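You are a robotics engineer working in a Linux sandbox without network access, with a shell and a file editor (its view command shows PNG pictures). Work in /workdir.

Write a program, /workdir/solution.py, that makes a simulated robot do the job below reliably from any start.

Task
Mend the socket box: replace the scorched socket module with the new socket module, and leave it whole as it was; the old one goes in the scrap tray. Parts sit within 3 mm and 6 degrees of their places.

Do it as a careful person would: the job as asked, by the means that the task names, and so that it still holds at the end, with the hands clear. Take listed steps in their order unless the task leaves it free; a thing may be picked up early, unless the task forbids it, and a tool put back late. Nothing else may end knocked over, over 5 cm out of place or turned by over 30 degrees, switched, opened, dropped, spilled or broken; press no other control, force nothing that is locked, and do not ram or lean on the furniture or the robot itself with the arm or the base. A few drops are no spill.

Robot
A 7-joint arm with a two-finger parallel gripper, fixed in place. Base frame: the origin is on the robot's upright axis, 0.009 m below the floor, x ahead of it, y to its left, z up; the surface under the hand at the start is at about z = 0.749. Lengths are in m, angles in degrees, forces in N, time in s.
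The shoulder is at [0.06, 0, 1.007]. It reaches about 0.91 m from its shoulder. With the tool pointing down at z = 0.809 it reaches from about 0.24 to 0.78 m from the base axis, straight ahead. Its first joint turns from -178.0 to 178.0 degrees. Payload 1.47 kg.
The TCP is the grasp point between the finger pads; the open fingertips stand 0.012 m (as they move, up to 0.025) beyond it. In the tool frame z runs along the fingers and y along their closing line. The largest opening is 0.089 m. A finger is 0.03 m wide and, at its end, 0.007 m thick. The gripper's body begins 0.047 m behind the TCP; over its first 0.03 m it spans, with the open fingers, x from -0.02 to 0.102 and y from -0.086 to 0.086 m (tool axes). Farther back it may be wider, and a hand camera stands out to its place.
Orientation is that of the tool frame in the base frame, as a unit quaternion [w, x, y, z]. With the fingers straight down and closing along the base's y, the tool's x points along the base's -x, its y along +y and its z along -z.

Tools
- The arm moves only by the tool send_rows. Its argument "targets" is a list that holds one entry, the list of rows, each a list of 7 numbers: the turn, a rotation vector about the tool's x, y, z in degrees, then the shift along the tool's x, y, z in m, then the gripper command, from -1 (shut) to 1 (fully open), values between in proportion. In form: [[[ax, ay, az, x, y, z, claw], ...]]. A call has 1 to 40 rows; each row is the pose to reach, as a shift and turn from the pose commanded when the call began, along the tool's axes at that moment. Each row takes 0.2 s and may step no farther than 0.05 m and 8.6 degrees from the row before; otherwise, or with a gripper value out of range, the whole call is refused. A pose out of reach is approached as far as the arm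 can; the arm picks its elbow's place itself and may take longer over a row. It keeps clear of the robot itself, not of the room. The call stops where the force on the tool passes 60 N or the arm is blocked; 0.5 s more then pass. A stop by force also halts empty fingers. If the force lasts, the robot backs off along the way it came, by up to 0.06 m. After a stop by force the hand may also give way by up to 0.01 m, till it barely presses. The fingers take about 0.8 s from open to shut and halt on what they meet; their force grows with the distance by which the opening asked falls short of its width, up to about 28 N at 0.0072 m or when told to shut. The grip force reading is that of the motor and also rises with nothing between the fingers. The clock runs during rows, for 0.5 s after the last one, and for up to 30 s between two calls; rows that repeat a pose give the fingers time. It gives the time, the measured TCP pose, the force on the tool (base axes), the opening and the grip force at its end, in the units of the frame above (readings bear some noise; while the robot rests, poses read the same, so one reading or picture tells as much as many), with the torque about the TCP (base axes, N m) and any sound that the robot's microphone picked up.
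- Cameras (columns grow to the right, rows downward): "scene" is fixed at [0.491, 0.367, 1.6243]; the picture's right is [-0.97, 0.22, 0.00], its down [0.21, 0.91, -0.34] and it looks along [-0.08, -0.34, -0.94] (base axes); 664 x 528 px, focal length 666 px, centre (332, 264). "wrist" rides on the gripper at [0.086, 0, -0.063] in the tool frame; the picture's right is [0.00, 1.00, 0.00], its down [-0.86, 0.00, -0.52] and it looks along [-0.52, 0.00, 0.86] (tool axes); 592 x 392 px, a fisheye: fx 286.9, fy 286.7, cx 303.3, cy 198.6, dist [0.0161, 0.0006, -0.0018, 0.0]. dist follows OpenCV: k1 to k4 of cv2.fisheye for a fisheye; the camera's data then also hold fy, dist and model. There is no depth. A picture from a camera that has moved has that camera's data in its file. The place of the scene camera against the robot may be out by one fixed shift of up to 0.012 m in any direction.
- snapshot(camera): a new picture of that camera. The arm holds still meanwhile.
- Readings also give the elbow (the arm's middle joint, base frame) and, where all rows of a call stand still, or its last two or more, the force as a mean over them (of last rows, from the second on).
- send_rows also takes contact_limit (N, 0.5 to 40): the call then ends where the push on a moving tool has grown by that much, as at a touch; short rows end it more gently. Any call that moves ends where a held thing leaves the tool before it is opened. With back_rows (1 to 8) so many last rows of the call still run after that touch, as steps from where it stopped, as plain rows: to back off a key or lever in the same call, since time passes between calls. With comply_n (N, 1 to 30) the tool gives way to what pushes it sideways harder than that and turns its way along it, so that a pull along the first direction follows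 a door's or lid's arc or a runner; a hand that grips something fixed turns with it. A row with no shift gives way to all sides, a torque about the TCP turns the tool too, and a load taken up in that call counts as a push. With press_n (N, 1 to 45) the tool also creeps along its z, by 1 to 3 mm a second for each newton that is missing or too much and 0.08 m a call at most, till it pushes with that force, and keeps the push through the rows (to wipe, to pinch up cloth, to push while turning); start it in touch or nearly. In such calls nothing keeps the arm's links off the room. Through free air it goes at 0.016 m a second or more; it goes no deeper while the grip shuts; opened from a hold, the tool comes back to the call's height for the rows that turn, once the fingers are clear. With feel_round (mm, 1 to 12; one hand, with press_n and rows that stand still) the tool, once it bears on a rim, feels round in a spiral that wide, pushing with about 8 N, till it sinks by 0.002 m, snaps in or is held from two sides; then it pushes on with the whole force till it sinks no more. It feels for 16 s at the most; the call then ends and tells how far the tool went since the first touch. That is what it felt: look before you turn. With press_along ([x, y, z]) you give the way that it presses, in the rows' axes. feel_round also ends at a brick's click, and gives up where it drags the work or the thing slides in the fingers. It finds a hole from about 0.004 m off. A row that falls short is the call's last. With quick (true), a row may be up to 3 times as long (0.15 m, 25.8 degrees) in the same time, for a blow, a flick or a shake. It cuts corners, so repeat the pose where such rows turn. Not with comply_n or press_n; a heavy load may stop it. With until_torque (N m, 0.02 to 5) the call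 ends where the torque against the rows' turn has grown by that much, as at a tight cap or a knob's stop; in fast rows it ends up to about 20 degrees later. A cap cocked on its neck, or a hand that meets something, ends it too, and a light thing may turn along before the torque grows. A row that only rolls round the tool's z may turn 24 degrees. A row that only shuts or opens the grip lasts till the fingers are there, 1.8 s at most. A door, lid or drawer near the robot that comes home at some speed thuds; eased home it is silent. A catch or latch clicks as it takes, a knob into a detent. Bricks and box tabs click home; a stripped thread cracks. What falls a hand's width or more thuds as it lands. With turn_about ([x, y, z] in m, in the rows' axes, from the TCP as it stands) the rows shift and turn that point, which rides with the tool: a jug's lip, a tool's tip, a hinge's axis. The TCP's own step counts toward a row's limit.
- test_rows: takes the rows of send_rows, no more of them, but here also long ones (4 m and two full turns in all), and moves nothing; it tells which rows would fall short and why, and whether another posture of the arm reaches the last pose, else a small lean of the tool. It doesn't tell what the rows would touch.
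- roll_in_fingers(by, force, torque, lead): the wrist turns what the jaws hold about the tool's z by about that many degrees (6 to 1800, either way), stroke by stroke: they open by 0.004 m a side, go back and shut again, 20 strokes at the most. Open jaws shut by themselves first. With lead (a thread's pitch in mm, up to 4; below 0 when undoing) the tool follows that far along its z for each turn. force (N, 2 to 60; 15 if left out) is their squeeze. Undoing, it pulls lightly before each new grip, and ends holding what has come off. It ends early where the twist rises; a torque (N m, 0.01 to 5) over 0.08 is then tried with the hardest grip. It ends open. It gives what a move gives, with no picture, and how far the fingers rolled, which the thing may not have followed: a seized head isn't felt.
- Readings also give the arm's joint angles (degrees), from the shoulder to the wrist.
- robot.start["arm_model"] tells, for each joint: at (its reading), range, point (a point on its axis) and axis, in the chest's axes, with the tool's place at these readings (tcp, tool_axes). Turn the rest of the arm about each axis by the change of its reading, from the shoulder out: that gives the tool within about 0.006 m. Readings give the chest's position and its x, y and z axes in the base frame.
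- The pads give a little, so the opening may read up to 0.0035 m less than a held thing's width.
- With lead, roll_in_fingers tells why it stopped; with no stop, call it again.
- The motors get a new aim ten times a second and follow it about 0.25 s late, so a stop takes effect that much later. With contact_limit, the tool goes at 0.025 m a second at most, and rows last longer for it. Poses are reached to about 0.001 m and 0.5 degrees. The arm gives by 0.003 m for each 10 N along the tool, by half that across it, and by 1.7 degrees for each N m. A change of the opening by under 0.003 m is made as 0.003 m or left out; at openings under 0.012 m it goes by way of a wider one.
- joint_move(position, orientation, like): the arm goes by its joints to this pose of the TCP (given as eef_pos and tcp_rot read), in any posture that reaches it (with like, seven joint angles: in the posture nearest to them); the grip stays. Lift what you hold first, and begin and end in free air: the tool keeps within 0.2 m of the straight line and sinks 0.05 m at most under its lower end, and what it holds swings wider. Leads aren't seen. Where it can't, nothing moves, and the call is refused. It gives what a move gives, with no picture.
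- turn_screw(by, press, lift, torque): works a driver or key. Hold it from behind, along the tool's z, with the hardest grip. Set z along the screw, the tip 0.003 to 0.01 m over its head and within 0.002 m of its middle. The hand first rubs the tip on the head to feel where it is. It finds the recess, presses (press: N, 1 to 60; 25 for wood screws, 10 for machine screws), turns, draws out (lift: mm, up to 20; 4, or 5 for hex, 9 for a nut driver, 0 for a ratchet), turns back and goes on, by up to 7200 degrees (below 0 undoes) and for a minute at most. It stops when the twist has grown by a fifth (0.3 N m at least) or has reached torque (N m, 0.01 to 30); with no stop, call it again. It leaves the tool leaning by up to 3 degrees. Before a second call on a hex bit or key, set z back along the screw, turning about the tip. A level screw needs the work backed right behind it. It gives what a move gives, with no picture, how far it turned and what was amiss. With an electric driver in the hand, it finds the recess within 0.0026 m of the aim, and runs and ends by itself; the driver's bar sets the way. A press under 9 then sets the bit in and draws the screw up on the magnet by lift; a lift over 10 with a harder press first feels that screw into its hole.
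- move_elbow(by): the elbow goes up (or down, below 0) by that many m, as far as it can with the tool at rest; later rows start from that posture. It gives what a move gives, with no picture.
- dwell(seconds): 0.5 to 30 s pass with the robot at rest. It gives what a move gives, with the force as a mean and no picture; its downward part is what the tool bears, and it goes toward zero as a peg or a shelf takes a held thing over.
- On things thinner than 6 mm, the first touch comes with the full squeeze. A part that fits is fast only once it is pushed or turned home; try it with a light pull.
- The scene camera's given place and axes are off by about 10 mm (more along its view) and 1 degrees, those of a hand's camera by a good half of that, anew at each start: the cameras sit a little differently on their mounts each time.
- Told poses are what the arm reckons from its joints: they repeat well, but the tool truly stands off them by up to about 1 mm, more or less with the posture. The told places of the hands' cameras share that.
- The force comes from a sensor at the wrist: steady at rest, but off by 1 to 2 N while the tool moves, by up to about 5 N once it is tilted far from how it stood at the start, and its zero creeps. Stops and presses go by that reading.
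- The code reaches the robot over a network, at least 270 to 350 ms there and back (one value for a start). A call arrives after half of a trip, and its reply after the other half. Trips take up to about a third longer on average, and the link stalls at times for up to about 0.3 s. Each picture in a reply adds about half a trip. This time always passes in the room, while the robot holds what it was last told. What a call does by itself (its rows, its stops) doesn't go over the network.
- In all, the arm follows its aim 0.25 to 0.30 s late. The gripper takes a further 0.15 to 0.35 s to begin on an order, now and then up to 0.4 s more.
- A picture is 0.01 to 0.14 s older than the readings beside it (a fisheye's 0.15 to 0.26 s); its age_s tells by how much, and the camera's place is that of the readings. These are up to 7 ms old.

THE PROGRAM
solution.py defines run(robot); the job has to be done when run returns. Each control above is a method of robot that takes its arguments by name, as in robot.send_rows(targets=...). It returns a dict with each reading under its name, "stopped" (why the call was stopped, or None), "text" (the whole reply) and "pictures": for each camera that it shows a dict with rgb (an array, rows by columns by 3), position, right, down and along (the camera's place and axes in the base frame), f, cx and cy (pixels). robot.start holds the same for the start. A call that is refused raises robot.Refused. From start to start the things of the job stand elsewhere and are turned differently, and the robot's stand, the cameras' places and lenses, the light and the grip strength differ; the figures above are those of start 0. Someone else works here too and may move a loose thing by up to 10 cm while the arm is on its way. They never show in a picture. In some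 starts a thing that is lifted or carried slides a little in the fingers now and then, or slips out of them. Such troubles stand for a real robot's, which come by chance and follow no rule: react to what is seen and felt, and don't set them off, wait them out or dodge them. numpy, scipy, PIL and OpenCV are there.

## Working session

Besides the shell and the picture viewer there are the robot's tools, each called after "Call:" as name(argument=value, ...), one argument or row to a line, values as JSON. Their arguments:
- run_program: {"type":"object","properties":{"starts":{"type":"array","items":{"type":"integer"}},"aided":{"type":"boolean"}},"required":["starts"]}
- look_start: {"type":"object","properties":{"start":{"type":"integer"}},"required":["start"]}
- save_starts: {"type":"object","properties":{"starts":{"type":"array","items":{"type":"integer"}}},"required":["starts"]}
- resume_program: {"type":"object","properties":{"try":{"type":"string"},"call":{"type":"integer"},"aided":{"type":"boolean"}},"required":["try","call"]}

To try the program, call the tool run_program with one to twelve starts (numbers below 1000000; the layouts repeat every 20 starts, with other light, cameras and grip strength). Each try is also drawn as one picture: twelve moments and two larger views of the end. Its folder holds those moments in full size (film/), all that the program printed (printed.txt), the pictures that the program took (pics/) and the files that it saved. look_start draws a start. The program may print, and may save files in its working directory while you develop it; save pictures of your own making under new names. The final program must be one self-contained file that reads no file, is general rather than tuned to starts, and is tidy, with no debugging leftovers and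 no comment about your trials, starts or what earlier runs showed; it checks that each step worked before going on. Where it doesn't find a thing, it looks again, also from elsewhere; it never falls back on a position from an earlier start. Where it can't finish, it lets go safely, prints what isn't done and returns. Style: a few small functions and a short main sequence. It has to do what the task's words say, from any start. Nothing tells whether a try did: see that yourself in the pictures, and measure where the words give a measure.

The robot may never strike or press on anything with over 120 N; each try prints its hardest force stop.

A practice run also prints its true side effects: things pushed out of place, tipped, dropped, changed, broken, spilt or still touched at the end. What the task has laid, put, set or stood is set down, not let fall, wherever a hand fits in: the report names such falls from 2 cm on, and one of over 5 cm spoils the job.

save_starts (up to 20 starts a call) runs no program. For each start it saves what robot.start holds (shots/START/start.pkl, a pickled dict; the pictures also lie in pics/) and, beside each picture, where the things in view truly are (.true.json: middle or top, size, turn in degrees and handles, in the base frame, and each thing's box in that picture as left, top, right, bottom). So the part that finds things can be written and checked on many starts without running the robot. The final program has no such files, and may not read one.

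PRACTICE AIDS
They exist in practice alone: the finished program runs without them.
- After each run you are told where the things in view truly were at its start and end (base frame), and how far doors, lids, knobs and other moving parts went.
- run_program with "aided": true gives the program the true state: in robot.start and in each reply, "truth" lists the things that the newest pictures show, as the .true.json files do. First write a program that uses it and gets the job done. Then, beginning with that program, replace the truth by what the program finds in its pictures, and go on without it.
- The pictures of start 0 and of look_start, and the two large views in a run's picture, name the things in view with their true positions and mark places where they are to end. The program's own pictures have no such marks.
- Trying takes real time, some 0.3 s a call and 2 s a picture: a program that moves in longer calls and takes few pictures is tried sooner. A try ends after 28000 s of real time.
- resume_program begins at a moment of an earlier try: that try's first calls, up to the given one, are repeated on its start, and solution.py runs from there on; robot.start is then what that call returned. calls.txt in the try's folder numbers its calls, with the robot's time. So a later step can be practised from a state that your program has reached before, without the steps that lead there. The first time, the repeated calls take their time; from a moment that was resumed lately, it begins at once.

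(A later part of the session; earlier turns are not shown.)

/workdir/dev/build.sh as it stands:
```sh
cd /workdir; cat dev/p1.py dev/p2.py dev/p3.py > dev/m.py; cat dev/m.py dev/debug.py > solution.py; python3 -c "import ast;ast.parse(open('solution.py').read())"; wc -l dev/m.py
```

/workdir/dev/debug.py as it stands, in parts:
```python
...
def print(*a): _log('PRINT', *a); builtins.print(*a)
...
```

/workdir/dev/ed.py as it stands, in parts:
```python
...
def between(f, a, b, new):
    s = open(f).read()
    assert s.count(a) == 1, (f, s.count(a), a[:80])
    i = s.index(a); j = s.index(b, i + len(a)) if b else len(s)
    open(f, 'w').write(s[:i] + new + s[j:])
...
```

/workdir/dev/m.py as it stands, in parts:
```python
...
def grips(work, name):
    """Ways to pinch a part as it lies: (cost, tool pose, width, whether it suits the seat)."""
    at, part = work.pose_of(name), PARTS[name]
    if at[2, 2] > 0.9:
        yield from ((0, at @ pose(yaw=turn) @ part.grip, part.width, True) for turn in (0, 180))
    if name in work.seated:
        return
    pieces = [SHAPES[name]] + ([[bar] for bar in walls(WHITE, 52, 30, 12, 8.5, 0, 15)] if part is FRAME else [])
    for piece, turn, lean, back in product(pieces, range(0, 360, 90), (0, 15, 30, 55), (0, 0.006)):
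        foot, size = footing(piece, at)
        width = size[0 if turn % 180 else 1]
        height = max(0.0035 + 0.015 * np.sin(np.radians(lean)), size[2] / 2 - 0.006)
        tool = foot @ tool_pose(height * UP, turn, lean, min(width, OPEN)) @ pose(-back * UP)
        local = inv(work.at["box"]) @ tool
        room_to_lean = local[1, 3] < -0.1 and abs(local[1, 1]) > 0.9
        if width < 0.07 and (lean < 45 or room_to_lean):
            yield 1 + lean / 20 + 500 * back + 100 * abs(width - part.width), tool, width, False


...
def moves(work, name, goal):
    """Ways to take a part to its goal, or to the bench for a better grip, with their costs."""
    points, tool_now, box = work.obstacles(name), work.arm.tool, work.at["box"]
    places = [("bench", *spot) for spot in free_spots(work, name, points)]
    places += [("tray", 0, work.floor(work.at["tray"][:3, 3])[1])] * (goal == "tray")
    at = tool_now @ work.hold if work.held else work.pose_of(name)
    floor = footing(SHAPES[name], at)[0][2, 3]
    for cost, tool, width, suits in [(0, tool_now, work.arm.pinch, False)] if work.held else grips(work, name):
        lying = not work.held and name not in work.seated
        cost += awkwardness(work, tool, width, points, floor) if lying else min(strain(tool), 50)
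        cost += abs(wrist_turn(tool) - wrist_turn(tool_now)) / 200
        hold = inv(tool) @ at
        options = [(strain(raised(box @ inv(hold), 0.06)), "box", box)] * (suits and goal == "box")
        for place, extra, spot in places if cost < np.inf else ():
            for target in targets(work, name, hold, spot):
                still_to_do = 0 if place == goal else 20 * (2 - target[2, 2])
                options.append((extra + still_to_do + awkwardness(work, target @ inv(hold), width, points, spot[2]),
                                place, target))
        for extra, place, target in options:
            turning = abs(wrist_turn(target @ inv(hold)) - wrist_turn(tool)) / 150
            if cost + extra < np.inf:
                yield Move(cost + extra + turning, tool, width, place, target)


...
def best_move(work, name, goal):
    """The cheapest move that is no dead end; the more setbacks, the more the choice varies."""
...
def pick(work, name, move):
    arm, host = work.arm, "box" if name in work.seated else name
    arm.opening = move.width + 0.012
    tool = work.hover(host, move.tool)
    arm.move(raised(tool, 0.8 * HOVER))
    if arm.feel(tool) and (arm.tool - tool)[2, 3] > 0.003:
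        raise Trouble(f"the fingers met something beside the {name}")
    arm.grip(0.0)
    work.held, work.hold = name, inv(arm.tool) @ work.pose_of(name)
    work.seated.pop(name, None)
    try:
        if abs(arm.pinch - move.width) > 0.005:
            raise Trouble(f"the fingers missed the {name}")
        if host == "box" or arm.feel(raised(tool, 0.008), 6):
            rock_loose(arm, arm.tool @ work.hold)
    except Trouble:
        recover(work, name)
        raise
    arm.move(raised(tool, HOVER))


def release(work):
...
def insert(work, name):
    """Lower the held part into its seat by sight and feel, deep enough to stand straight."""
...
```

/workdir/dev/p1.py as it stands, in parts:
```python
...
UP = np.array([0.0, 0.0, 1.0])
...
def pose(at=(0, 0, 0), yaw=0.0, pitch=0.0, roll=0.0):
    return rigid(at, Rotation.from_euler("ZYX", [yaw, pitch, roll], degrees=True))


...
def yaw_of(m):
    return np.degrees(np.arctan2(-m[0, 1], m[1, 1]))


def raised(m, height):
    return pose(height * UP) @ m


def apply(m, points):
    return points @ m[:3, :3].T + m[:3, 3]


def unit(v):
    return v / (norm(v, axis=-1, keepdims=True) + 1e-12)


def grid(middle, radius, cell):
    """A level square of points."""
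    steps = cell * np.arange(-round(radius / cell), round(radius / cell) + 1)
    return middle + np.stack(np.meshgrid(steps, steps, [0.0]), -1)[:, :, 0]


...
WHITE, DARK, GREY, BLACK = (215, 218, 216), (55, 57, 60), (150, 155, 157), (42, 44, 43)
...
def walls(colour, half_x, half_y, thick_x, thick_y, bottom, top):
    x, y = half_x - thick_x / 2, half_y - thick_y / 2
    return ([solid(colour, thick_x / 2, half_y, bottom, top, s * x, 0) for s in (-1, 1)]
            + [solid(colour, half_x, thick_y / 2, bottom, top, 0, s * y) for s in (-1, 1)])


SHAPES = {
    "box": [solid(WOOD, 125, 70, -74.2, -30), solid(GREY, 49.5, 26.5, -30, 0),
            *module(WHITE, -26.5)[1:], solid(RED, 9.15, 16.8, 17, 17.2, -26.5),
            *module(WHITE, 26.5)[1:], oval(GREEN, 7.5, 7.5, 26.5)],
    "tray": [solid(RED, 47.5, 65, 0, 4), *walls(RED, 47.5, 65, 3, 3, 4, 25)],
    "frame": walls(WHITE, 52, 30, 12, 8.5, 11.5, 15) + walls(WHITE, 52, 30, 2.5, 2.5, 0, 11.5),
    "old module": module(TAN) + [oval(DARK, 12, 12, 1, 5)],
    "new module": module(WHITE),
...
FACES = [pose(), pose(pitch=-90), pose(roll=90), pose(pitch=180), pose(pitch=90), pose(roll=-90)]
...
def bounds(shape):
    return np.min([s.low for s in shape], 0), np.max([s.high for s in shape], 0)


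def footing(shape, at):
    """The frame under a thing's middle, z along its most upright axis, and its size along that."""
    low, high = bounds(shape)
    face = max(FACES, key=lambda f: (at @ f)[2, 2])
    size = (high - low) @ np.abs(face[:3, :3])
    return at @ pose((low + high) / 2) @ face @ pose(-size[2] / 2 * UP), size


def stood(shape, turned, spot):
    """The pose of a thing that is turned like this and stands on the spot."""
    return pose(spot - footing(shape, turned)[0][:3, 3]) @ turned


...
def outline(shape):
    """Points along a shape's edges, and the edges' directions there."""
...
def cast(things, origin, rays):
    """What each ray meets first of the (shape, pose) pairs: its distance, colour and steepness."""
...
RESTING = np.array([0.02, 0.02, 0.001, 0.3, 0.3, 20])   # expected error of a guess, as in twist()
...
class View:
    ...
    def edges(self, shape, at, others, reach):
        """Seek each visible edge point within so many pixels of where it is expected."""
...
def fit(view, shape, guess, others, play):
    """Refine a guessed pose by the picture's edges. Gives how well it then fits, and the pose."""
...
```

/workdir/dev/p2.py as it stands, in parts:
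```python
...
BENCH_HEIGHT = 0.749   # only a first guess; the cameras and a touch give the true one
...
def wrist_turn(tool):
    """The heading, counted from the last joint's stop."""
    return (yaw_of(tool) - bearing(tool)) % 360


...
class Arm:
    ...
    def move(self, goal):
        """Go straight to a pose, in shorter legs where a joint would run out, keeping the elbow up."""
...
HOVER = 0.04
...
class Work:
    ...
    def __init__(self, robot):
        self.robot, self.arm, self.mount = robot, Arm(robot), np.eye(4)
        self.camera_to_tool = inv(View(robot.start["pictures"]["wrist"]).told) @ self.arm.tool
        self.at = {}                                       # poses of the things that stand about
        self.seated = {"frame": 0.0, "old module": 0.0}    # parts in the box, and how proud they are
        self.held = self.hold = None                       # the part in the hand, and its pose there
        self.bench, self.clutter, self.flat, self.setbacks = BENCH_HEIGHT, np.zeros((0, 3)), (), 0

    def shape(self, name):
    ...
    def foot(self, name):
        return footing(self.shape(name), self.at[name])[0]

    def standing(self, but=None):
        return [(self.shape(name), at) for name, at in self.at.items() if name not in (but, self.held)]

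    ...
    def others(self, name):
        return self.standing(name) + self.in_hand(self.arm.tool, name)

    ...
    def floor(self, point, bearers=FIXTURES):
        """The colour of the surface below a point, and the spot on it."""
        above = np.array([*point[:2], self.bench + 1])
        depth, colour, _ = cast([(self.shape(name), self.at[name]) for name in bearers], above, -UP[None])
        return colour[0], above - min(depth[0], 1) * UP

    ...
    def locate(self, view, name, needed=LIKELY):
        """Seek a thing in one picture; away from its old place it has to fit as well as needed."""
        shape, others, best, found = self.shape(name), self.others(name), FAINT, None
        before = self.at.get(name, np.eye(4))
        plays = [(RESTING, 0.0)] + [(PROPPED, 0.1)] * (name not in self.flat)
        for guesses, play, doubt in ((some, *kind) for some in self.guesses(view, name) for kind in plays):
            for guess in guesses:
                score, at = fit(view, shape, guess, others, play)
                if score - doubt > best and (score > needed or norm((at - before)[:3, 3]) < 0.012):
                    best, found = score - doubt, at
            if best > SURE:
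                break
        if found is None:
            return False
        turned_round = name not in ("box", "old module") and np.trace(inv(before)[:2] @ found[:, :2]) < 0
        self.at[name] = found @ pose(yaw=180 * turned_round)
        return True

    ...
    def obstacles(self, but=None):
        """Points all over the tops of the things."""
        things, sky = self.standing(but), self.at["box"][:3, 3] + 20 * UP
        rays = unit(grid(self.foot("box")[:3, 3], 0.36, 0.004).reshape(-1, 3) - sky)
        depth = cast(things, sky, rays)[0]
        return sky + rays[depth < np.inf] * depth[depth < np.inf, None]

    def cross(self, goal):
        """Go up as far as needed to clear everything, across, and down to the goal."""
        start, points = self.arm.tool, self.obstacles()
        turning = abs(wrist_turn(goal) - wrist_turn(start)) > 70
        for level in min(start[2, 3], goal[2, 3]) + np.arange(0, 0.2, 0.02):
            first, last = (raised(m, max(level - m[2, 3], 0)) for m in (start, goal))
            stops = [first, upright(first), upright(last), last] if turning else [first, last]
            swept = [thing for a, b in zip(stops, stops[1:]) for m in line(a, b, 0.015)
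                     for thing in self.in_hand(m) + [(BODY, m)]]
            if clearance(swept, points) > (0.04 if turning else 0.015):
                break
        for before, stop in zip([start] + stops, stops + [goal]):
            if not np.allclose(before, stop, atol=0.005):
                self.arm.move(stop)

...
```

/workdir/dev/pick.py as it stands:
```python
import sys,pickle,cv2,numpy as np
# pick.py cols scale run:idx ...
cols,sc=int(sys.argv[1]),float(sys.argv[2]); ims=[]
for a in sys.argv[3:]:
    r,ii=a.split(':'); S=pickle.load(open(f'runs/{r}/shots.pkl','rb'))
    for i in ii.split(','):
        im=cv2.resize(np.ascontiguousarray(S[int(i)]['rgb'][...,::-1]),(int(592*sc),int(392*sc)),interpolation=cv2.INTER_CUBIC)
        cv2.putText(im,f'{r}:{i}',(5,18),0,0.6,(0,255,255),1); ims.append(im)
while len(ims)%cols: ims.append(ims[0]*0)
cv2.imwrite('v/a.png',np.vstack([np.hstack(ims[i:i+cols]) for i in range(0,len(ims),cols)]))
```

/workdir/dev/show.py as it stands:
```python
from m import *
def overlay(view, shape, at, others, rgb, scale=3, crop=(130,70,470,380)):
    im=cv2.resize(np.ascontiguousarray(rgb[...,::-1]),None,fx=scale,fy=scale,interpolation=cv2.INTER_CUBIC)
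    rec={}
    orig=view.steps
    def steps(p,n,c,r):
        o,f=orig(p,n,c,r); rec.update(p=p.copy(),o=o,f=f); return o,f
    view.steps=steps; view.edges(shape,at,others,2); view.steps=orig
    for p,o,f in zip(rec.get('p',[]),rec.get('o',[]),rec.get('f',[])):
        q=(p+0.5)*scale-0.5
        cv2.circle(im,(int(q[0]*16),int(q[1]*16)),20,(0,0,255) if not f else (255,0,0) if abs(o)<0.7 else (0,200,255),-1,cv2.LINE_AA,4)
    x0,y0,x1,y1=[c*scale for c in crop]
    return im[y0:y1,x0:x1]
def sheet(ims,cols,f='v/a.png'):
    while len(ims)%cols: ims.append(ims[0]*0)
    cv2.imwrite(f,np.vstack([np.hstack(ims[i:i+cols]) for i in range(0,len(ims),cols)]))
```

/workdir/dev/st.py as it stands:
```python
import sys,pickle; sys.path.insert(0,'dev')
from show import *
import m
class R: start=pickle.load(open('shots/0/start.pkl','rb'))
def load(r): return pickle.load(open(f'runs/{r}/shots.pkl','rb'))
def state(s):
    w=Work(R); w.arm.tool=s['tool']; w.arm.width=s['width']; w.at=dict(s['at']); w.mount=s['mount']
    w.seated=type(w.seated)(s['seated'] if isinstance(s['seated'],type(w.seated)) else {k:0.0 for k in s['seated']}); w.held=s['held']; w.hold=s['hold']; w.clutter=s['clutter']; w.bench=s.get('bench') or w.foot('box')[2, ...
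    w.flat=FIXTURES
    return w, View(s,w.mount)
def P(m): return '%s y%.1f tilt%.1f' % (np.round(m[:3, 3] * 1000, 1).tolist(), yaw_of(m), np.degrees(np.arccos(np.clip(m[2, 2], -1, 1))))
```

```bash
cd /workdir && grep -h "^DROP\|^RECOVERED" runs/040_start3[1345]/log.txt | paste -s -d'\n' | cut -c1-100; echo; awk '/^PRESSED new/{p=1} p' runs/040_start32/log.txt | grep -v "^ \|LOCATE box\|^$\|^INSERT\|^SETDOWN" | sed 's/ first \[[^]]*\]//' | cut -c1-130 | head -32; echo;  awk '/^PRESSED new/{p=1} p' runs/040_start36/log.txt | grep  "^LOCATE\|^PICK\|feel True\|shot" | sed 's/ first \[[^]]*\]//' | cut -c1-130 | head -40; grep "LOCATE tray" runs/040_start36/log.txt
```

```text
DROP frame [-60. -54.  36.]
RECOVERED frame shot 19 mid [ -54. -123.  -66.] err 0.9 true tilt 0
DROP frame [-100.  -92.   32.]
RECOVERED frame shot 8 mid [-101. -163.  -67.] err 1.2 true tilt 180
RECOVERED old module shot 13 mid [-98.   0. -16.] err 1.6 true tilt 0
DROP new module [  0. -72.  82.]
RECOVERED new module shot 19 mid [ 103. -175.  -62.] err 1.6 true tilt 90
RECOVERED new module shot 23 mid [ -27. -226.  -61.] err 1.3 true tilt 90
RECOVERED frame shot 31 mid [-183. -167.  -65.] err 0.6 true tilt 0
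RECOVERED frame shot 33 mid [-176. -144.  -67.] err 1.1 true tilt 0
DROP frame [-44. -36.  36.]
RECOVERED frame shot 35 mid [ -62. -167.  -67.] err 0.7 true tilt 0
DROP old module [-108.   -0.   52.]
RECOVERED old module shot 9 mid [-108.  -12.  -18.] err 0.5 true tilt 90
DROP frame [-20. -18.  38.]
RECOVERED frame shot 20 mid [ -60. -171.  -67.] err 1.5 true tilt 0
DROP frame [-60. -55.  35.]
RECOVERED frame shot 8 mid [ -56. -133.  -68.] NOT IN VIEW
DROP old module [ 1.  0. 72.]
RECOVERED old module shot 11 mid [1. 4. 2.] NOT IN VIEW
DROP new module [-28. -98.  83.]
RECOVERED new module shot 18 mid [ -60. -233.  -61.] NOT IN VIEW

PRESSED new module None 0.4
PICK frame cost 0.5 lean 0 turn 248 w 0.060 -> box [0.0, -0.0, 0.0] y-0.0 tilt0.0
LOCATE frame True best 0.65 of 1 [235.0, 414.3, 735.2] y-45.0 tilt0.1
DROP frame [-101.  -91.   33.]
PRINT Setback: test drop.
LOCATE frame False best 0.56 of 41 
LOCATE frame True best 0.58 of 36 [293.2, 352.3, 743.2] y127.1 tilt175.1
RECOVERED frame shot 25 mid [ -97. -168.  -72.] NOT IN VIEW
PICK frame cost 49.1 lean 55 turn 260 w 0.060 -> bench [-187.5, -164.9, -22.2] y-180.0 tilt90.0
LOCATE frame True best 0.41 of 46 [293.5, 353.8, 748.6] y127.1 tilt179.8
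LOCATE frame False best 0.58 of 45 
LOCATE frame True best 0.69 of 7 [279.9, 357.2, 734.7] y115.3 tilt0.0
RECOVERED frame shot 28 mid [-109. -174.  -66.] err 1.3 true tilt 180
PRINT Setback: the fingers missed the frame.
PICK frame cost 1.3 lean -0 turn 237 w 0.060 -> box [0.0, 0.0, 0.0] y-0.0 tilt0.0
LOCATE frame False best 0.33 of 18 
LOCATE frame True best 0.72 of 1 [279.4, 356.9, 734.6] y115.4 tilt0.0
PRINT Setback: the frame is not where it was.
PICK frame cost 2.0 lean -0 turn 57 w 0.060 -> box [0.0, 0.0, 0.0] y-0.0 tilt0.0
LOCATE frame True best 0.35 of 30 [279.7, 357.3, 735.2] y115.3 tilt0.2
SIGHT frame in box [-0.33, 2.04, 41.72] [0.28, -0.01, -0.08] | change of hold [0.0, -0.0, 0.0] [-0.0, -0.0, -0.0]
SIGHT frame in box [0.0, 0.43, 11.76] [-0.08, 0.19, -0.01] | change of hold [0.0, -0.0, 0.0] [-0.0, -0.0, -0.0]
SIGHT frame in box [-0.4, 0.12, 11.62] [0.14, 0.02, 0.0] | change of hold [0.0, -0.0, 0.0] [-0.0, -0.0, -0.0]
SIGHT frame in box [-0.4, 0.08, 11.58] [0.11, 0.05, 0.01] | change of hold [0.0, -0.0, 0.0] [-0.0, -0.0, -0.0]
PRINT Setback: the frame does not go in.
PICK frame cost 1.4 lean 0 turn 68 w 0.060 -> box [0.0, 0.0, -0.0] y-0.0 tilt0.0
LOCATE frame True best 0.41 of 34 [235.1, 413.9, 749.7] y134.9 tilt179.9
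PRINT Setback: the frame is not where it was.
PICK frame cost 46.6 lean 55 turn 256 w 0.060 -> bench [-187.4, -165.0, -22.2] y-180.0 tilt90.1
LOCATE frame True best 0.50 of 38 [234.7, 414.1, 749.1] y135.3 tilt179.8
PICK frame cost 28.6 lean 55 turn 250 w 0.060 -> bench [-180.0, -165.0, -74.2] y-180.0 tilt0.1
LOCATE frame False best 0.48 of 36 

PICK frame cost 1.7 lean -0 turn 67 w 0.060 -> box [0.0, 0.0, 0.0] y-0.0 tilt0.0
  #255 shot 22
LOCATE frame True best 0.74 of 14 [435.3, 149.2, 736.2] y-89.1 tilt0.1
PICK frame cost 10.4 lean 0 turn 69 w 0.060 -> box [0.0, 0.0, 0.0] y-0.0 tilt0.0
  #260 shot 23
LOCATE frame True best 0.70 of 1 [434.5, 149.2, 736.1] y-89.0 tilt0.1
    feel True [0.06, -0.02, 12.43]
PICK frame cost 10.5 lean 0 turn 69 w 0.060 -> box [0.0, 0.0, 0.0] y-0.0 tilt0.0
  #268 shot 24
LOCATE frame True best 0.70 of 1 [434.6, 149.3, 736.0] y-89.0 tilt0.1
    feel True [0.3, -0.47, 12.69]
PICK frame cost 10.5 lean 0 turn 69 w 0.060 -> box [0.0, 0.0, 0.0] y-0.0 tilt0.0
  #276 shot 25
LOCATE frame True best 0.69 of 1 [434.5, 149.0, 736.1] y-89.0 tilt0.2
    feel True [0.73, 0.79, 12.4]
PICK frame cost 10.3 lean 0 turn 69 w 0.060 -> box [0.0, 0.0, 0.0] y-0.0 tilt0.0
  #284 shot 26
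LOCATE frame True best 0.69 of 1 [434.8, 149.4, 735.9] y-88.9 tilt0.0
    feel True [0.27, -0.26, 12.74]
PICK frame cost 10.6 lean 0 turn 69 w 0.060 -> box [0.0, 0.0, 0.0] y-0.0 tilt0.0
  #292 shot 27
LOCATE frame True best 0.69 of 1 [434.7, 149.4, 736.1] y-89.0 tilt0.2
    feel True [0.12, 0.67, 12.44]
PICK frame cost 10.7 lean 0 turn 69 w 0.060 -> box [0.0, 0.0, 0.0] y-0.0 tilt0.0
  #300 shot 28
LOCATE frame True best 0.69 of 1 [434.7, 149.0, 736.2] y-89.0 tilt0.1
    feel True [0.05, 0.49, 12.22]
PICK frame cost 10.3 lean 0 turn 69 w 0.060 -> box [0.0, 0.0, 0.0] y-0.0 tilt0.0
  #308 shot 29
LOCATE frame True best 0.70 of 1 [434.3, 149.3, 736.1] y-89.0 tilt0.1
    feel True [0.6, 0.05, 12.31]
LOCATE tray True best 0.73 of 2 first [0.45, 0.73] [543.9, 121.8, 735.3] y89.3 tilt0.1
LOCATE tray True best 0.63 of 3 first [0.55, 0.54, 0.63] [544.3, 121.3, 736.1] y89.0 tilt0.1
```

```bash
cd /workdir && python3 - <<'E'
import pickle
for r in ('040_start32','040_start33'):
    S=pickle.load(open(f'runs/{r}/shots.pkl','rb'))
    print([(i,s['truth']['cover frame']['tilt'],round(s['position'][2],2),s['held'] and 'H') for i,s in enumerate(S) if 'cover frame' in s['truth'] and s['truth']['cover frame']['tilt']>5])
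E
python3 dev/pick.py 3 0.9 040_start32:25,26,28,29,30,31,32 040_start33:8,9
```

```text
[(27, 180, np.float64(0.91), None), (28, 180, np.float64(1.09), None), (29, 180, np.float64(0.86), None), (30, 180, np.float64(1.09), None), (31, 180, np.float64(0.86), None), (32, 180, np.float64(0.94), 'H'), (33, 180, np.float64(0.91), 'H'), (34, 180, np.float64(0.91), 'H'), (35, 180, np.float64(0.91), 'H'), (36, 180, np.float64(0.87), None), (37, 180, np.float64(0.91), None), (41, 90, np.float64(1.01), None), (42, 90, np.float64(1.0), None), (43, 90, np.float64(1.0), None), (44, 90, np.float64(1.01), None), (45, 90, np.float64(1.0), None), (46, 90, np.float64(1.0), None), (47, 90, np.float64(1.0), None), (48, 90, np.float64(1.0), None), (49, 90, np.float64(1.0), None), (50, 90, np.float64(1.0), None), (51, 90, np.float64(1.01), None), (52, 90, np.float64(1.0), None), (53, 90, np.float64(1.09), None), (54, 90, np.float64(0.94), None), (64, 180, np.float64(0.93), 'H'), (65, 180, np.float64(0.91), 'H'), (66, 180, np.float64(0.91), 'H'), (67, 180, np.float64(0.91), 'H'), (68, 180, np.float64(0.86), None), (69, 180, np.float64(0.93), 'H'), (70, 180, np.float64(0.91), 'H'), (71, 180, np.float64(0.91), 'H'), (72, 180, np.float64(0.91), 'H'), (73, 180, np.float64(0.87), None), (74, 180, np.float64(0.91), None), (75, 90, np.float64(1.01), None), (76, 90, np.float64(1.0), None), (77, 90, np.float64(1.0), None), (78, 90, np.float64(1.0), None), (79, 90, np.float64(1.0), None), (80, 90, np.float64(1.09), None), (81, 90, np.float64(0.94), None)]
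[(8, 180, np.float64(1.01), None), (12, 180, np.float64(0.98), None), (13, 180, np.float64(1.07), None), (14, 180, np.float64(0.96), None), (15, 180, np.float64(0.97), 'H'), (16, 180, np.float64(0.92), None), (17, 180, np.float64(0.91), None), (18, 180, np.float64(0.92), None), (19, 180, np.float64(1.02), None), (20, 180, np.float64(0.87), None), (21, 180, np.float64(0.91), None), (22, 180, np.float64(0.92), None), (23, 180, np.float64(1.02), None), (24, 180, np.float64(0.91), None), (25, 180, np.float64(0.92), None), (26, 180, np.float64(0.98), 'H'), (27, 180, np.float64(0.96), 'H'), (28, 180, np.float64(0.95), None), (29, 180, np.float64(0.91), None), (30, 90, np.float64(0.91), None)]
```

View /workdir/v/a.png

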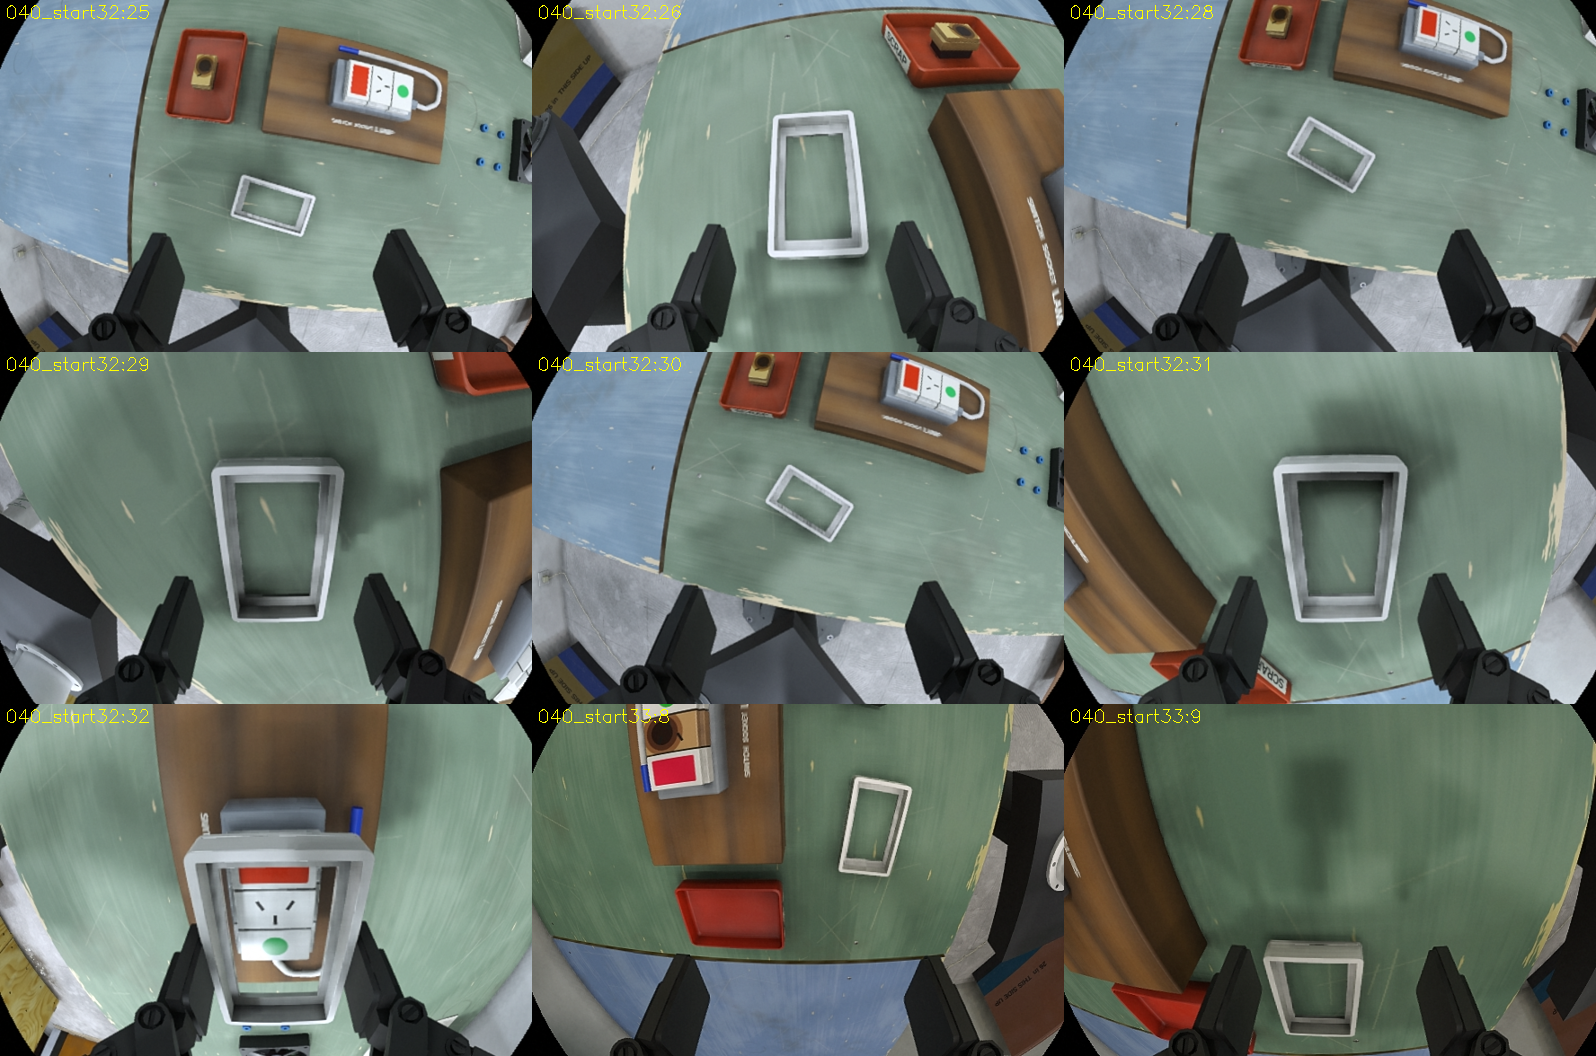

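```bash
cd /workdir && cat > dev/t20.py <<'E'
from st import *
S2,S3,S6,S1=[load('040_start%d'%k) for k in (32,33,36,31)]
down=[S2[i] for i in (27,28,29,30,31,36,37,68)]+[S3[i] for i in (8,13,20,29)]
up=[S6[23],S3[33],S3[35],S1[19],S2[23],load('039_start28')[18],load('039_start28')[23]]
def tp(s,w,face,sh):
    t=s['truth'].get('cover frame')
    if not t: return stood(sh,pose(yaw=yaw_of(w.at['frame']))@FACES[face],w.floor(w.at['frame'][:3,3])[1])
    return stood(sh,pose(yaw=t['yaw'])@FACES[face],np.array([*t['centre'][:2],w.bench]))
def model(t,p,c=None): return walls(WHITE,52,30,12,8.5,p,15)+walls(WHITE,52,30,t,t,0,p)+(walls(c,52-t,30-t,12-t,8.5-t,p-0.1,p) if c else [])
def ev(sh,shots,faces):
    out=[]
    for s in shots:
        w,v=state(s); out.append([fit(v,sh,tp(s,w,f,sh),w.others('frame'),RESTING)[0] for f in faces])
    return np.array(out)
if __name__=='__main__':
  for t,p,c in [(2.5,11.5,None),(3.5,11.5,None),(4,11.5,None),(4.5,11.5,None),(4,12.5,None),(4,11,None),(4,11.5,GREY),(4,11.5,(130,130,130)),(3.5,11.5,GREY),(4.5,11.5,GREY)]:
    r=ev(model(t,p,c),down,(3,0)); print(t,p,c,r.mean(0).round(2),'right',r[:,0].round(2),'margin',(r[:,0]-r[:,1]).round(2))
    r=ev(model(t,p,c),up,(0,3)); print('      up',r[:,0].round(2),(r[:,0]-r[:,1]).round(2))
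  ims=[]; sh=model(4,11.5,GREY)
  for s in down[:6]:
    w,v=state(s); at=fit(v,sh,tp(s,w,3,sh),w.others('frame'),RESTING)[1]; ims.append(overlay(v,sh,at,w.others('frame'),s['rgb'],3,(220,100,390,310)))
  sheet(ims,3)
E
OMP_NUM_THREADS=1 python3 dev/t20.py
```

```text
2.5 11.5 None [0.47 0.42] right [0.58 0.62 0.33 0.65 0.35 0.41 0.48 0.42 0.65 0.59 0.   0.54] margin [ 0.16 -0.07  0.08 -0.06  0.08  0.09  0.07  0.07  0.19 -0.14  0.    0.07]
      up [0.7  0.81 0.78 0.78 0.65 0.91 0.86] [0.52 0.32 0.5  0.37 0.5  0.34 0.44]
3.5 11.5 None [0.6  0.43] right [0.76 0.65 0.48 0.71 0.49 0.62 0.7  0.65 0.75 0.64 0.   0.79] margin [ 0.34 -0.04  0.22  0.    0.21  0.31  0.29  0.28  0.29 -0.09  0.    0.31]
      up [0.7  0.81 0.8  0.79 0.65 0.9  0.86] [0.52 0.32 0.5  0.38 0.52 0.34 0.44]
4 11.5 None [0.62 0.42] right [0.77 0.68 0.5  0.73 0.52 0.64 0.7  0.67 0.76 0.64 0.   0.81] margin [ 0.41 -0.01  0.25  0.01  0.24  0.32  0.29  0.29  0.3  -0.09  0.    0.34]
      up [0.7  0.8  0.8  0.79 0.65 0.91 0.86] [0.52 0.3  0.45 0.38 0.5  0.35 0.44]
4.5 11.5 None [0.61 0.43] right [0.76 0.69 0.49 0.75 0.51 0.62 0.7  0.65 0.77 0.63 0.   0.8 ] margin [ 0.34  0.    0.24  0.04  0.21  0.3   0.3   0.26  0.31 -0.1   0.    0.32]
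      up [0.69 0.8  0.8  0.79 0.65 0.9  0.86] [0.51 0.3  0.43 0.38 0.5  0.33 0.42]
4 12.5 None [0.61 0.43] right [0.69 0.68 0.5  0.73 0.53 0.64 0.73 0.67 0.79 0.6  0.   0.8 ] margin [ 0.24  0.    0.25  0.03  0.25  0.32  0.33  0.29  0.31 -0.13  0.    0.37]
      up [0.71 0.8  0.81 0.79 0.67 0.89 0.85] [0.54 0.34 0.47 0.37 0.53 0.35 0.45]
4 11 None [0.6  0.42] right [0.76 0.67 0.47 0.72 0.49 0.6  0.69 0.64 0.74 0.6  0.   0.8 ] margin [ 0.34 -0.02  0.21  0.    0.2   0.29  0.29  0.27  0.31 -0.1   0.    0.31]
      up [0.67 0.78 0.79 0.78 0.61 0.9  0.85] [0.48 0.28 0.44 0.36 0.49 0.31 0.4 ]
4 11.5 (150, 155, 157) [0.66 0.41] right [0.79 0.74 0.63 0.79 0.65 0.7  0.7  0.72 0.73 0.67 0.   0.77] margin [ 0.44  0.06  0.44  0.05  0.36  0.39  0.31  0.35  0.33 -0.06  0.    0.27]
      up [0.64 0.82 0.81 0.78 0.65 0.93 0.87] [0.41 0.4  0.46 0.51 0.45 0.51 0.43]
4 11.5 (130, 130, 130) [0.61 0.41] right [0.72 0.67 0.61 0.71 0.63 0.66 0.63 0.68 0.67 0.67 0.   0.7 ] margin [ 0.38 -0.    0.43 -0.03  0.34  0.35  0.24  0.31  0.28 -0.06  0.    0.2 ]
      up [0.64 0.82 0.81 0.78 0.65 0.93 0.87] [0.42 0.44 0.47 0.54 0.46 0.57 0.46]
3.5 11.5 (150, 155, 157) [0.65 0.41] right [0.78 0.78 0.6  0.8  0.63 0.7  0.71 0.71 0.72 0.66 0.   0.76] margin [ 0.45  0.11  0.42  0.06  0.34  0.38  0.33  0.34  0.32 -0.07  0.    0.26]
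      up [0.66 0.82 0.8  0.79 0.66 0.92 0.87] [0.46 0.43 0.5  0.53 0.48 0.52 0.45]
4.5 11.5 (150, 155, 157) [0.62 0.41] right [0.71 0.65 0.56 0.71 0.6  0.66 0.63 0.69 0.76 0.67 0.   0.75] margin [ 0.41 -0.02  0.37 -0.04  0.31  0.34  0.25  0.31  0.38 -0.06  0.    0.26]
      up [0.64 0.82 0.81 0.79 0.66 0.93 0.86] [0.41 0.37 0.43 0.49 0.45 0.49 0.41]
```

View /workdir/v/a.png

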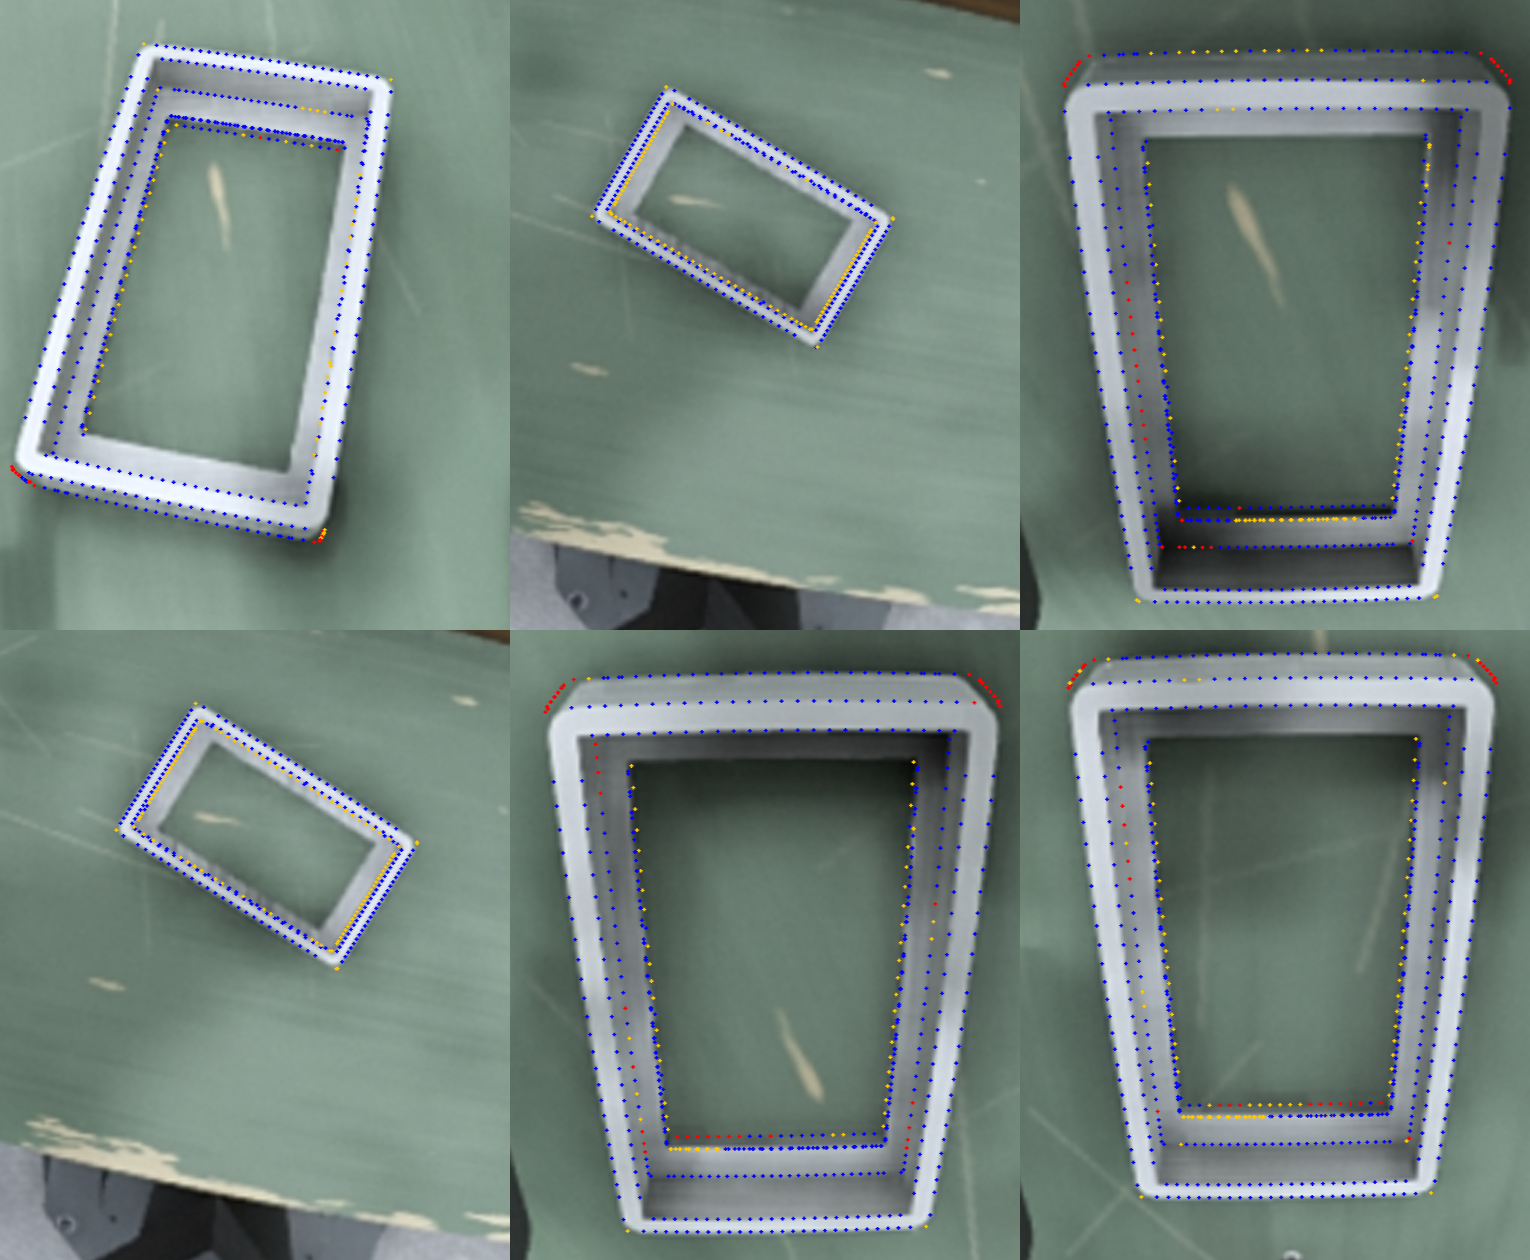

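```bash
cd /workdir && awk '/^DROP frame/{p=1} p' runs/040_start32/log.txt | awk '/^PICK/{print; q=1} q&&/^LOCATE/{print} q&&/feel/{print; getline; print; q=0}' | sed 's/elbow.*//; s/ first \[[^]]*\]//; s/M \[[^]]*\]//' | cut -c1-130 | head -64
```

```text
PICK frame cost 49.1 lean 55 turn 260 w 0.060 -> bench [-187.5, -164.9, -22.2] y-180.0 tilt90.0
LOCATE frame True best 0.41 of 46 [293.5, 353.8, 748.6] y127.1 tilt179.8
    feel False [-0.33, -0.36, -0.27]
  #302 t452  [0.3343, 0.2998, 0.7646] F [-0.1, 0.3, -0.3]  w 0.0 g 16.0 stopped in row 2: the held thing left the tool  
PICK frame cost 1.3 lean -0 turn 237 w 0.060 -> box [0.0, 0.0, 0.0] y-0.0 tilt0.0
LOCATE frame False best 0.33 of 18 
LOCATE frame True best 0.72 of 1 [279.4, 356.9, 734.6] y115.4 tilt0.0
PICK frame cost 2.0 lean -0 turn 57 w 0.060 -> box [0.0, 0.0, 0.0] y-0.0 tilt0.0
LOCATE frame True best 0.35 of 30 [279.7, 357.3, 735.2] y115.3 tilt0.2
    feel False [0.03, 0.38, 0.02]
  #334 t510  [0.2797, 0.3576, 0.7582] F [-0.1, 0.3, -0.2]  w 0.0601 g 19.9   
PICK frame cost 1.4 lean 0 turn 68 w 0.060 -> box [0.0, 0.0, -0.0] y-0.0 tilt0.0
LOCATE frame True best 0.41 of 34 [235.1, 413.9, 749.7] y134.9 tilt179.9
PICK frame cost 46.6 lean 55 turn 256 w 0.060 -> bench [-187.4, -165.0, -22.2] y-180.0 tilt90.1
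LOCATE frame True best 0.50 of 38 [234.7, 414.1, 749.1] y135.3 tilt179.8
    feel False [-0.1, -0.55, -0.19]
  #451 t672  [0.2792, 0.3693, 0.762] F [-0.3, 1.3, -0.1]  w 0.0601 g 20.1   
PICK frame cost 28.6 lean 55 turn 250 w 0.060 -> bench [-180.0, -165.0, -74.2] y-180.0 tilt0.1
LOCATE frame False best 0.48 of 36 
LOCATE frame True best 0.75 of 16 [281.3, 364.0, 749.5] y134.8 tilt180.0
PICK frame cost 46.2 lean 55 turn 74 w 0.060 -> bench [-172.4, -165.0, -22.2] y-180.0 tilt89.9
LOCATE frame True best 0.44 of 36 [281.9, 364.8, 750.0] y134.8 tilt180.0
    feel False [0.76, -0.27, 0.23]
  #489 t738  [0.2703, 0.3766, 0.7629] F [-0.7, 0.0, -0.5]  w 0.0601 g 19.8   
PICK frame cost 28.7 lean 55 turn 65 w 0.060 -> bench [-220.0, -165.0, -74.2] y-180.0 tilt0.1
LOCATE frame True best 0.73 of 1 [239.5, 407.7, 786.2] y134.9 tilt90.1
    feel False [0.4, 0.52, 0.33]
  #509 t768  [0.2188, 0.4291, 0.8566] F [-0.7, -0.2, -0.4]  w 0.0 g 14.8   
PICK frame cost 28.6 lean 55 turn 65 w 0.060 -> bench [-220.0, -165.0, -74.2] y-180.0 tilt0.2
LOCATE frame True best 0.69 of 1 [239.4, 406.4, 786.4] y134.7 tilt90.1
    feel False [-0.04, -0.26, -0.22]
  #523 t786  [0.2187, 0.4273, 0.8573] F [-0.8, 0.2, -0.2]  w 0.0 g 14.7   
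PICK frame cost 28.6 lean 55 turn 65 w 0.060 -> bench [-220.0, -165.0, -74.2] y-180.0 tilt0.2
LOCATE frame True best 0.73 of 1 [239.0, 405.9, 786.1] y134.4 tilt90.1
    feel False [0.21, 0.2, -0.04]
  #537 t804  [0.2185, 0.4271, 0.8572] F [-0.6, 0.1, -0.2]  w 0.0 g 14.4   
PICK frame cost 28.6 lean 55 turn 65 w 0.060 -> bench [-220.0, -165.0, -74.2] y-180.0 tilt0.2
LOCATE frame True best 0.73 of 1 [239.2, 405.8, 786.1] y134.5 tilt90.1
    feel False [0.43, -0.0, -0.0]
  #551 t822  [0.2188, 0.4271, 0.8576] F [-0.5, 0.1, -0.2]  w 0.0 g 15.6   
PICK frame cost 29.0 lean 55 turn 65 w 0.060 -> bench [-220.0, -200.0, -74.2] y-180.0 tilt0.2
LOCATE frame True best 0.67 of 1 [239.2, 406.1, 786.3] y134.2 tilt90.1
    feel False [0.35, -0.23, -0.81]
  #565 t840  [0.2189, 0.4272, 0.857] F [-0.7, 0.4, -0.4]  w 0.0 g 14.7   
PICK frame cost 28.7 lean 55 turn 64 w 0.060 -> bench [-180.0, -165.0, -74.2] y-180.0 tilt0.2
LOCATE frame True best 0.73 of 1 [239.1, 405.9, 786.2] y134.2 tilt90.1
    feel False [0.25, -0.24, -0.24]
  #579 t858  [0.2183, 0.4272, 0.8569] F [-0.6, 0.2, -0.6]  w 0.0 g 15.7   
PICK frame cost 29.4 lean 55 turn 255 w 0.060 -> bench [-180.0, -200.0, -74.2] y0.0 tilt0.2
LOCATE frame True best 0.65 of 1 [211.3, 392.4, 785.8] y-40.1 tilt89.9
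    feel False [-0.02, 0.18, 0.03]
  #604 t901  [0.2337, 0.3736, 0.7954] F [-0.1, 1.9, -0.1]  w 0.0601 g 20.1   
PICK frame cost 0.2 lean -0 turn 246 w 0.060 -> box [0.0, 0.0, 0.0] y-0.0 tilt0.0
LOCATE frame False best 0.39 of 34 
LOCATE frame True best 0.73 of 1 [206.1, 389.0, 734.7] y-44.9 tilt0.0
PICK frame cost 0.5 lean -0 turn 246 w 0.060 -> box [0.0, 0.0, 0.0] y-0.0 tilt0.0
LOCATE frame False best 0.41 of 32 
LOCATE frame True best 0.75 of 1 [206.0, 389.2, 734.6] y-45.0 tilt0.0
PICK frame cost 0.5 lean 0 turn 246 w 0.060 -> box [0.0, 0.0, 0.0] y-0.0 tilt0.0
LOCATE frame False best 0.38 of 26 
LOCATE frame True best 0.73 of 1 [206.1, 389.1, 734.6] y-45.0 tilt0.0
PICK frame cost 0.5 lean 0 turn 246 w 0.060 -> box [0.0, 0.0, 0.0] y-0.0 tilt0.0
LOCATE frame False best 0.36 of 28 
LOCATE frame True best 0.73 of 1 [206.1, 389.1, 734.6] y-44.9 tilt0.0
```

```bash
cd /workdir && cat > /tmp/e.py <<'E'
import sys; sys.path.insert(0,'dev'); from ed import *
sub(P1,'''    "frame": walls(WHITE, 52, 30, 12, 8.5, 11.5, 15) + walls(WHITE, 52, 30, 2.5, 2.5, 0, 11.5),
''','''    "frame": [*walls(WHITE, 52, 30, 12, 8.5, 12, 15), *walls(WHITE, 52, 30, 3.8, 3.8, 0, 12),
              *walls(GREY, 49, 27, 9, 5.5, 11.9, 12)],
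''')
sub(P2,'''                if score - doubt > best and (score > needed or norm((at - before)[:3, 3]) < 0.012):''',
'''                if score - doubt > best and (score > needed or norm(apply(at - before, middle)) < 0.012):''')
sub(P2,'''        before = self.at.get(name, np.eye(4))
''','''        before, middle = self.at.get(name, np.eye(4)), np.mean(bounds(shape), 0)
''')
between(P2,'''        """Points all over the tops of the things."""''','    def cross','''        """Points all over the tops of the things and along their edges."""
        things, sky = self.standing(but), self.at["box"][:3, 3] + 20 * UP
        rays = unit(grid(self.foot("box")[:3, 3], 0.36, 0.006).reshape(-1, 3) - sky)
        depth = cast(things, sky, rays)[0]
        tops = sky + rays[depth < np.inf] * depth[depth < np.inf, None]
        return np.vstack([tops] + [apply(at, outline(shape)[0]) for shape, at in things])

''')
sub(P3,'''        if width < 0.07 and (lean < 45 or room_to_lean):
            yield 1 + lean / 20 + 500 * back + 100 * abs(width - part.width), tool, width, False
''','''        whole = piece is pieces[0]
        if width < 0.07 and (lean < 45 or (whole and room_to_lean)):
            yield 3 - 2 * whole + lean / 20 + 500 * back + 100 * abs(width - part.width), tool, width, False
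''')
sub(P3,'''        cost += abs(wrist_turn(tool) - wrist_turn(tool_now)) / 200
''','''        cost += abs(wrist_turn(tool) - wrist_turn(tool_now)) / 200
        cost += 8 * sum(np.allclose(tool, tried, atol=0.1) for tried in work.tried_grips)
''')
sub(P3,'''    arm.move(raised(tool, 0.8 * HOVER))
''','''    work.tried_grips.append(tool)
    arm.move(raised(tool, 0.8 * HOVER))
''')
sub(P3,'''        raise
    arm.move(raised(tool, HOVER))
''','''        raise
    work.tried_grips.clear()
    arm.move(raised(tool, HOVER))
''')
sub(P2,'''        self.bench, self.clutter, self.flat, self.setbacks = BENCH_HEIGHT, np.zeros((0, 3)), (), 0
''','''        self.bench, self.clutter, self.flat = BENCH_HEIGHT, np.zeros((0, 3)), ()
        self.setbacks, self.tried_grips = 0, []
''')
E
python3 /tmp/e.py && sh dev/build.sh && cat > dev/t21.py <<'E'
from t20 import *
sh=SHAPES['frame']
for s in [S2[i] for i in (41,42,53,54,75,76,80,81)]+[S3[30]]:
    w,v=state(s); t=s['truth']['cover frame']; y=yaw_of(footing(sh,w.at['frame'])[0]); out=[]
    for flip in (0,180):
        out.append(max((fit(v,sh,stood(sh,pose(yaw=t['yaw']+flip+q)@FACES[1],np.array([*t['centre'][:2],w.bench])),w.others('frame'),RESTING)[0]) for q in (0,90)))
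    print(t['yaw'],np.round(out,2),round(s['position'][2],2))
r=ev(sh,down,(3,0)); print(r.round(2).T); r=ev(sh,up,(0,3)); print(r.round(2).T)
import time
s=S6[24]; w,v=state(s); t=time.time(); mv=best_move(w,'frame','box'); print(mv.cost,mv.width,mv.place,time.time()-t,len(w.obstacles()))
E
OMP_NUM_THREADS=1 python3 dev/t21.py
```

```text
1043 dev/m.py
135.0 [0.72 0.68] 1.01
135.0 [0.71 0.64] 1.0
140.0 [0.82 0.82] 1.09
140.0 [0.6  0.76] 0.94
135.0 [0.75 0.62] 1.01
132.0 [0.67 0.77] 1.0
139.0 [0.91 0.91] 1.09
139.0 [0.56 0.79] 0.94
77.0 [0.67 0.75] 0.91
[[0.77 0.79 0.63 0.81 0.65 0.71 0.68 0.73 0.76 0.66 0.   0.75]
 [0.33 0.67 0.19 0.72 0.28 0.31 0.4  0.37 0.46 0.74 0.   0.47]]
[[0.67 0.82 0.8  0.79 0.68 0.92 0.87]
 [0.19 0.44 0.34 0.35 0.2  0.52 0.43]]
27.414904214854396 0.06 bench 0.480924129486084 5737
```

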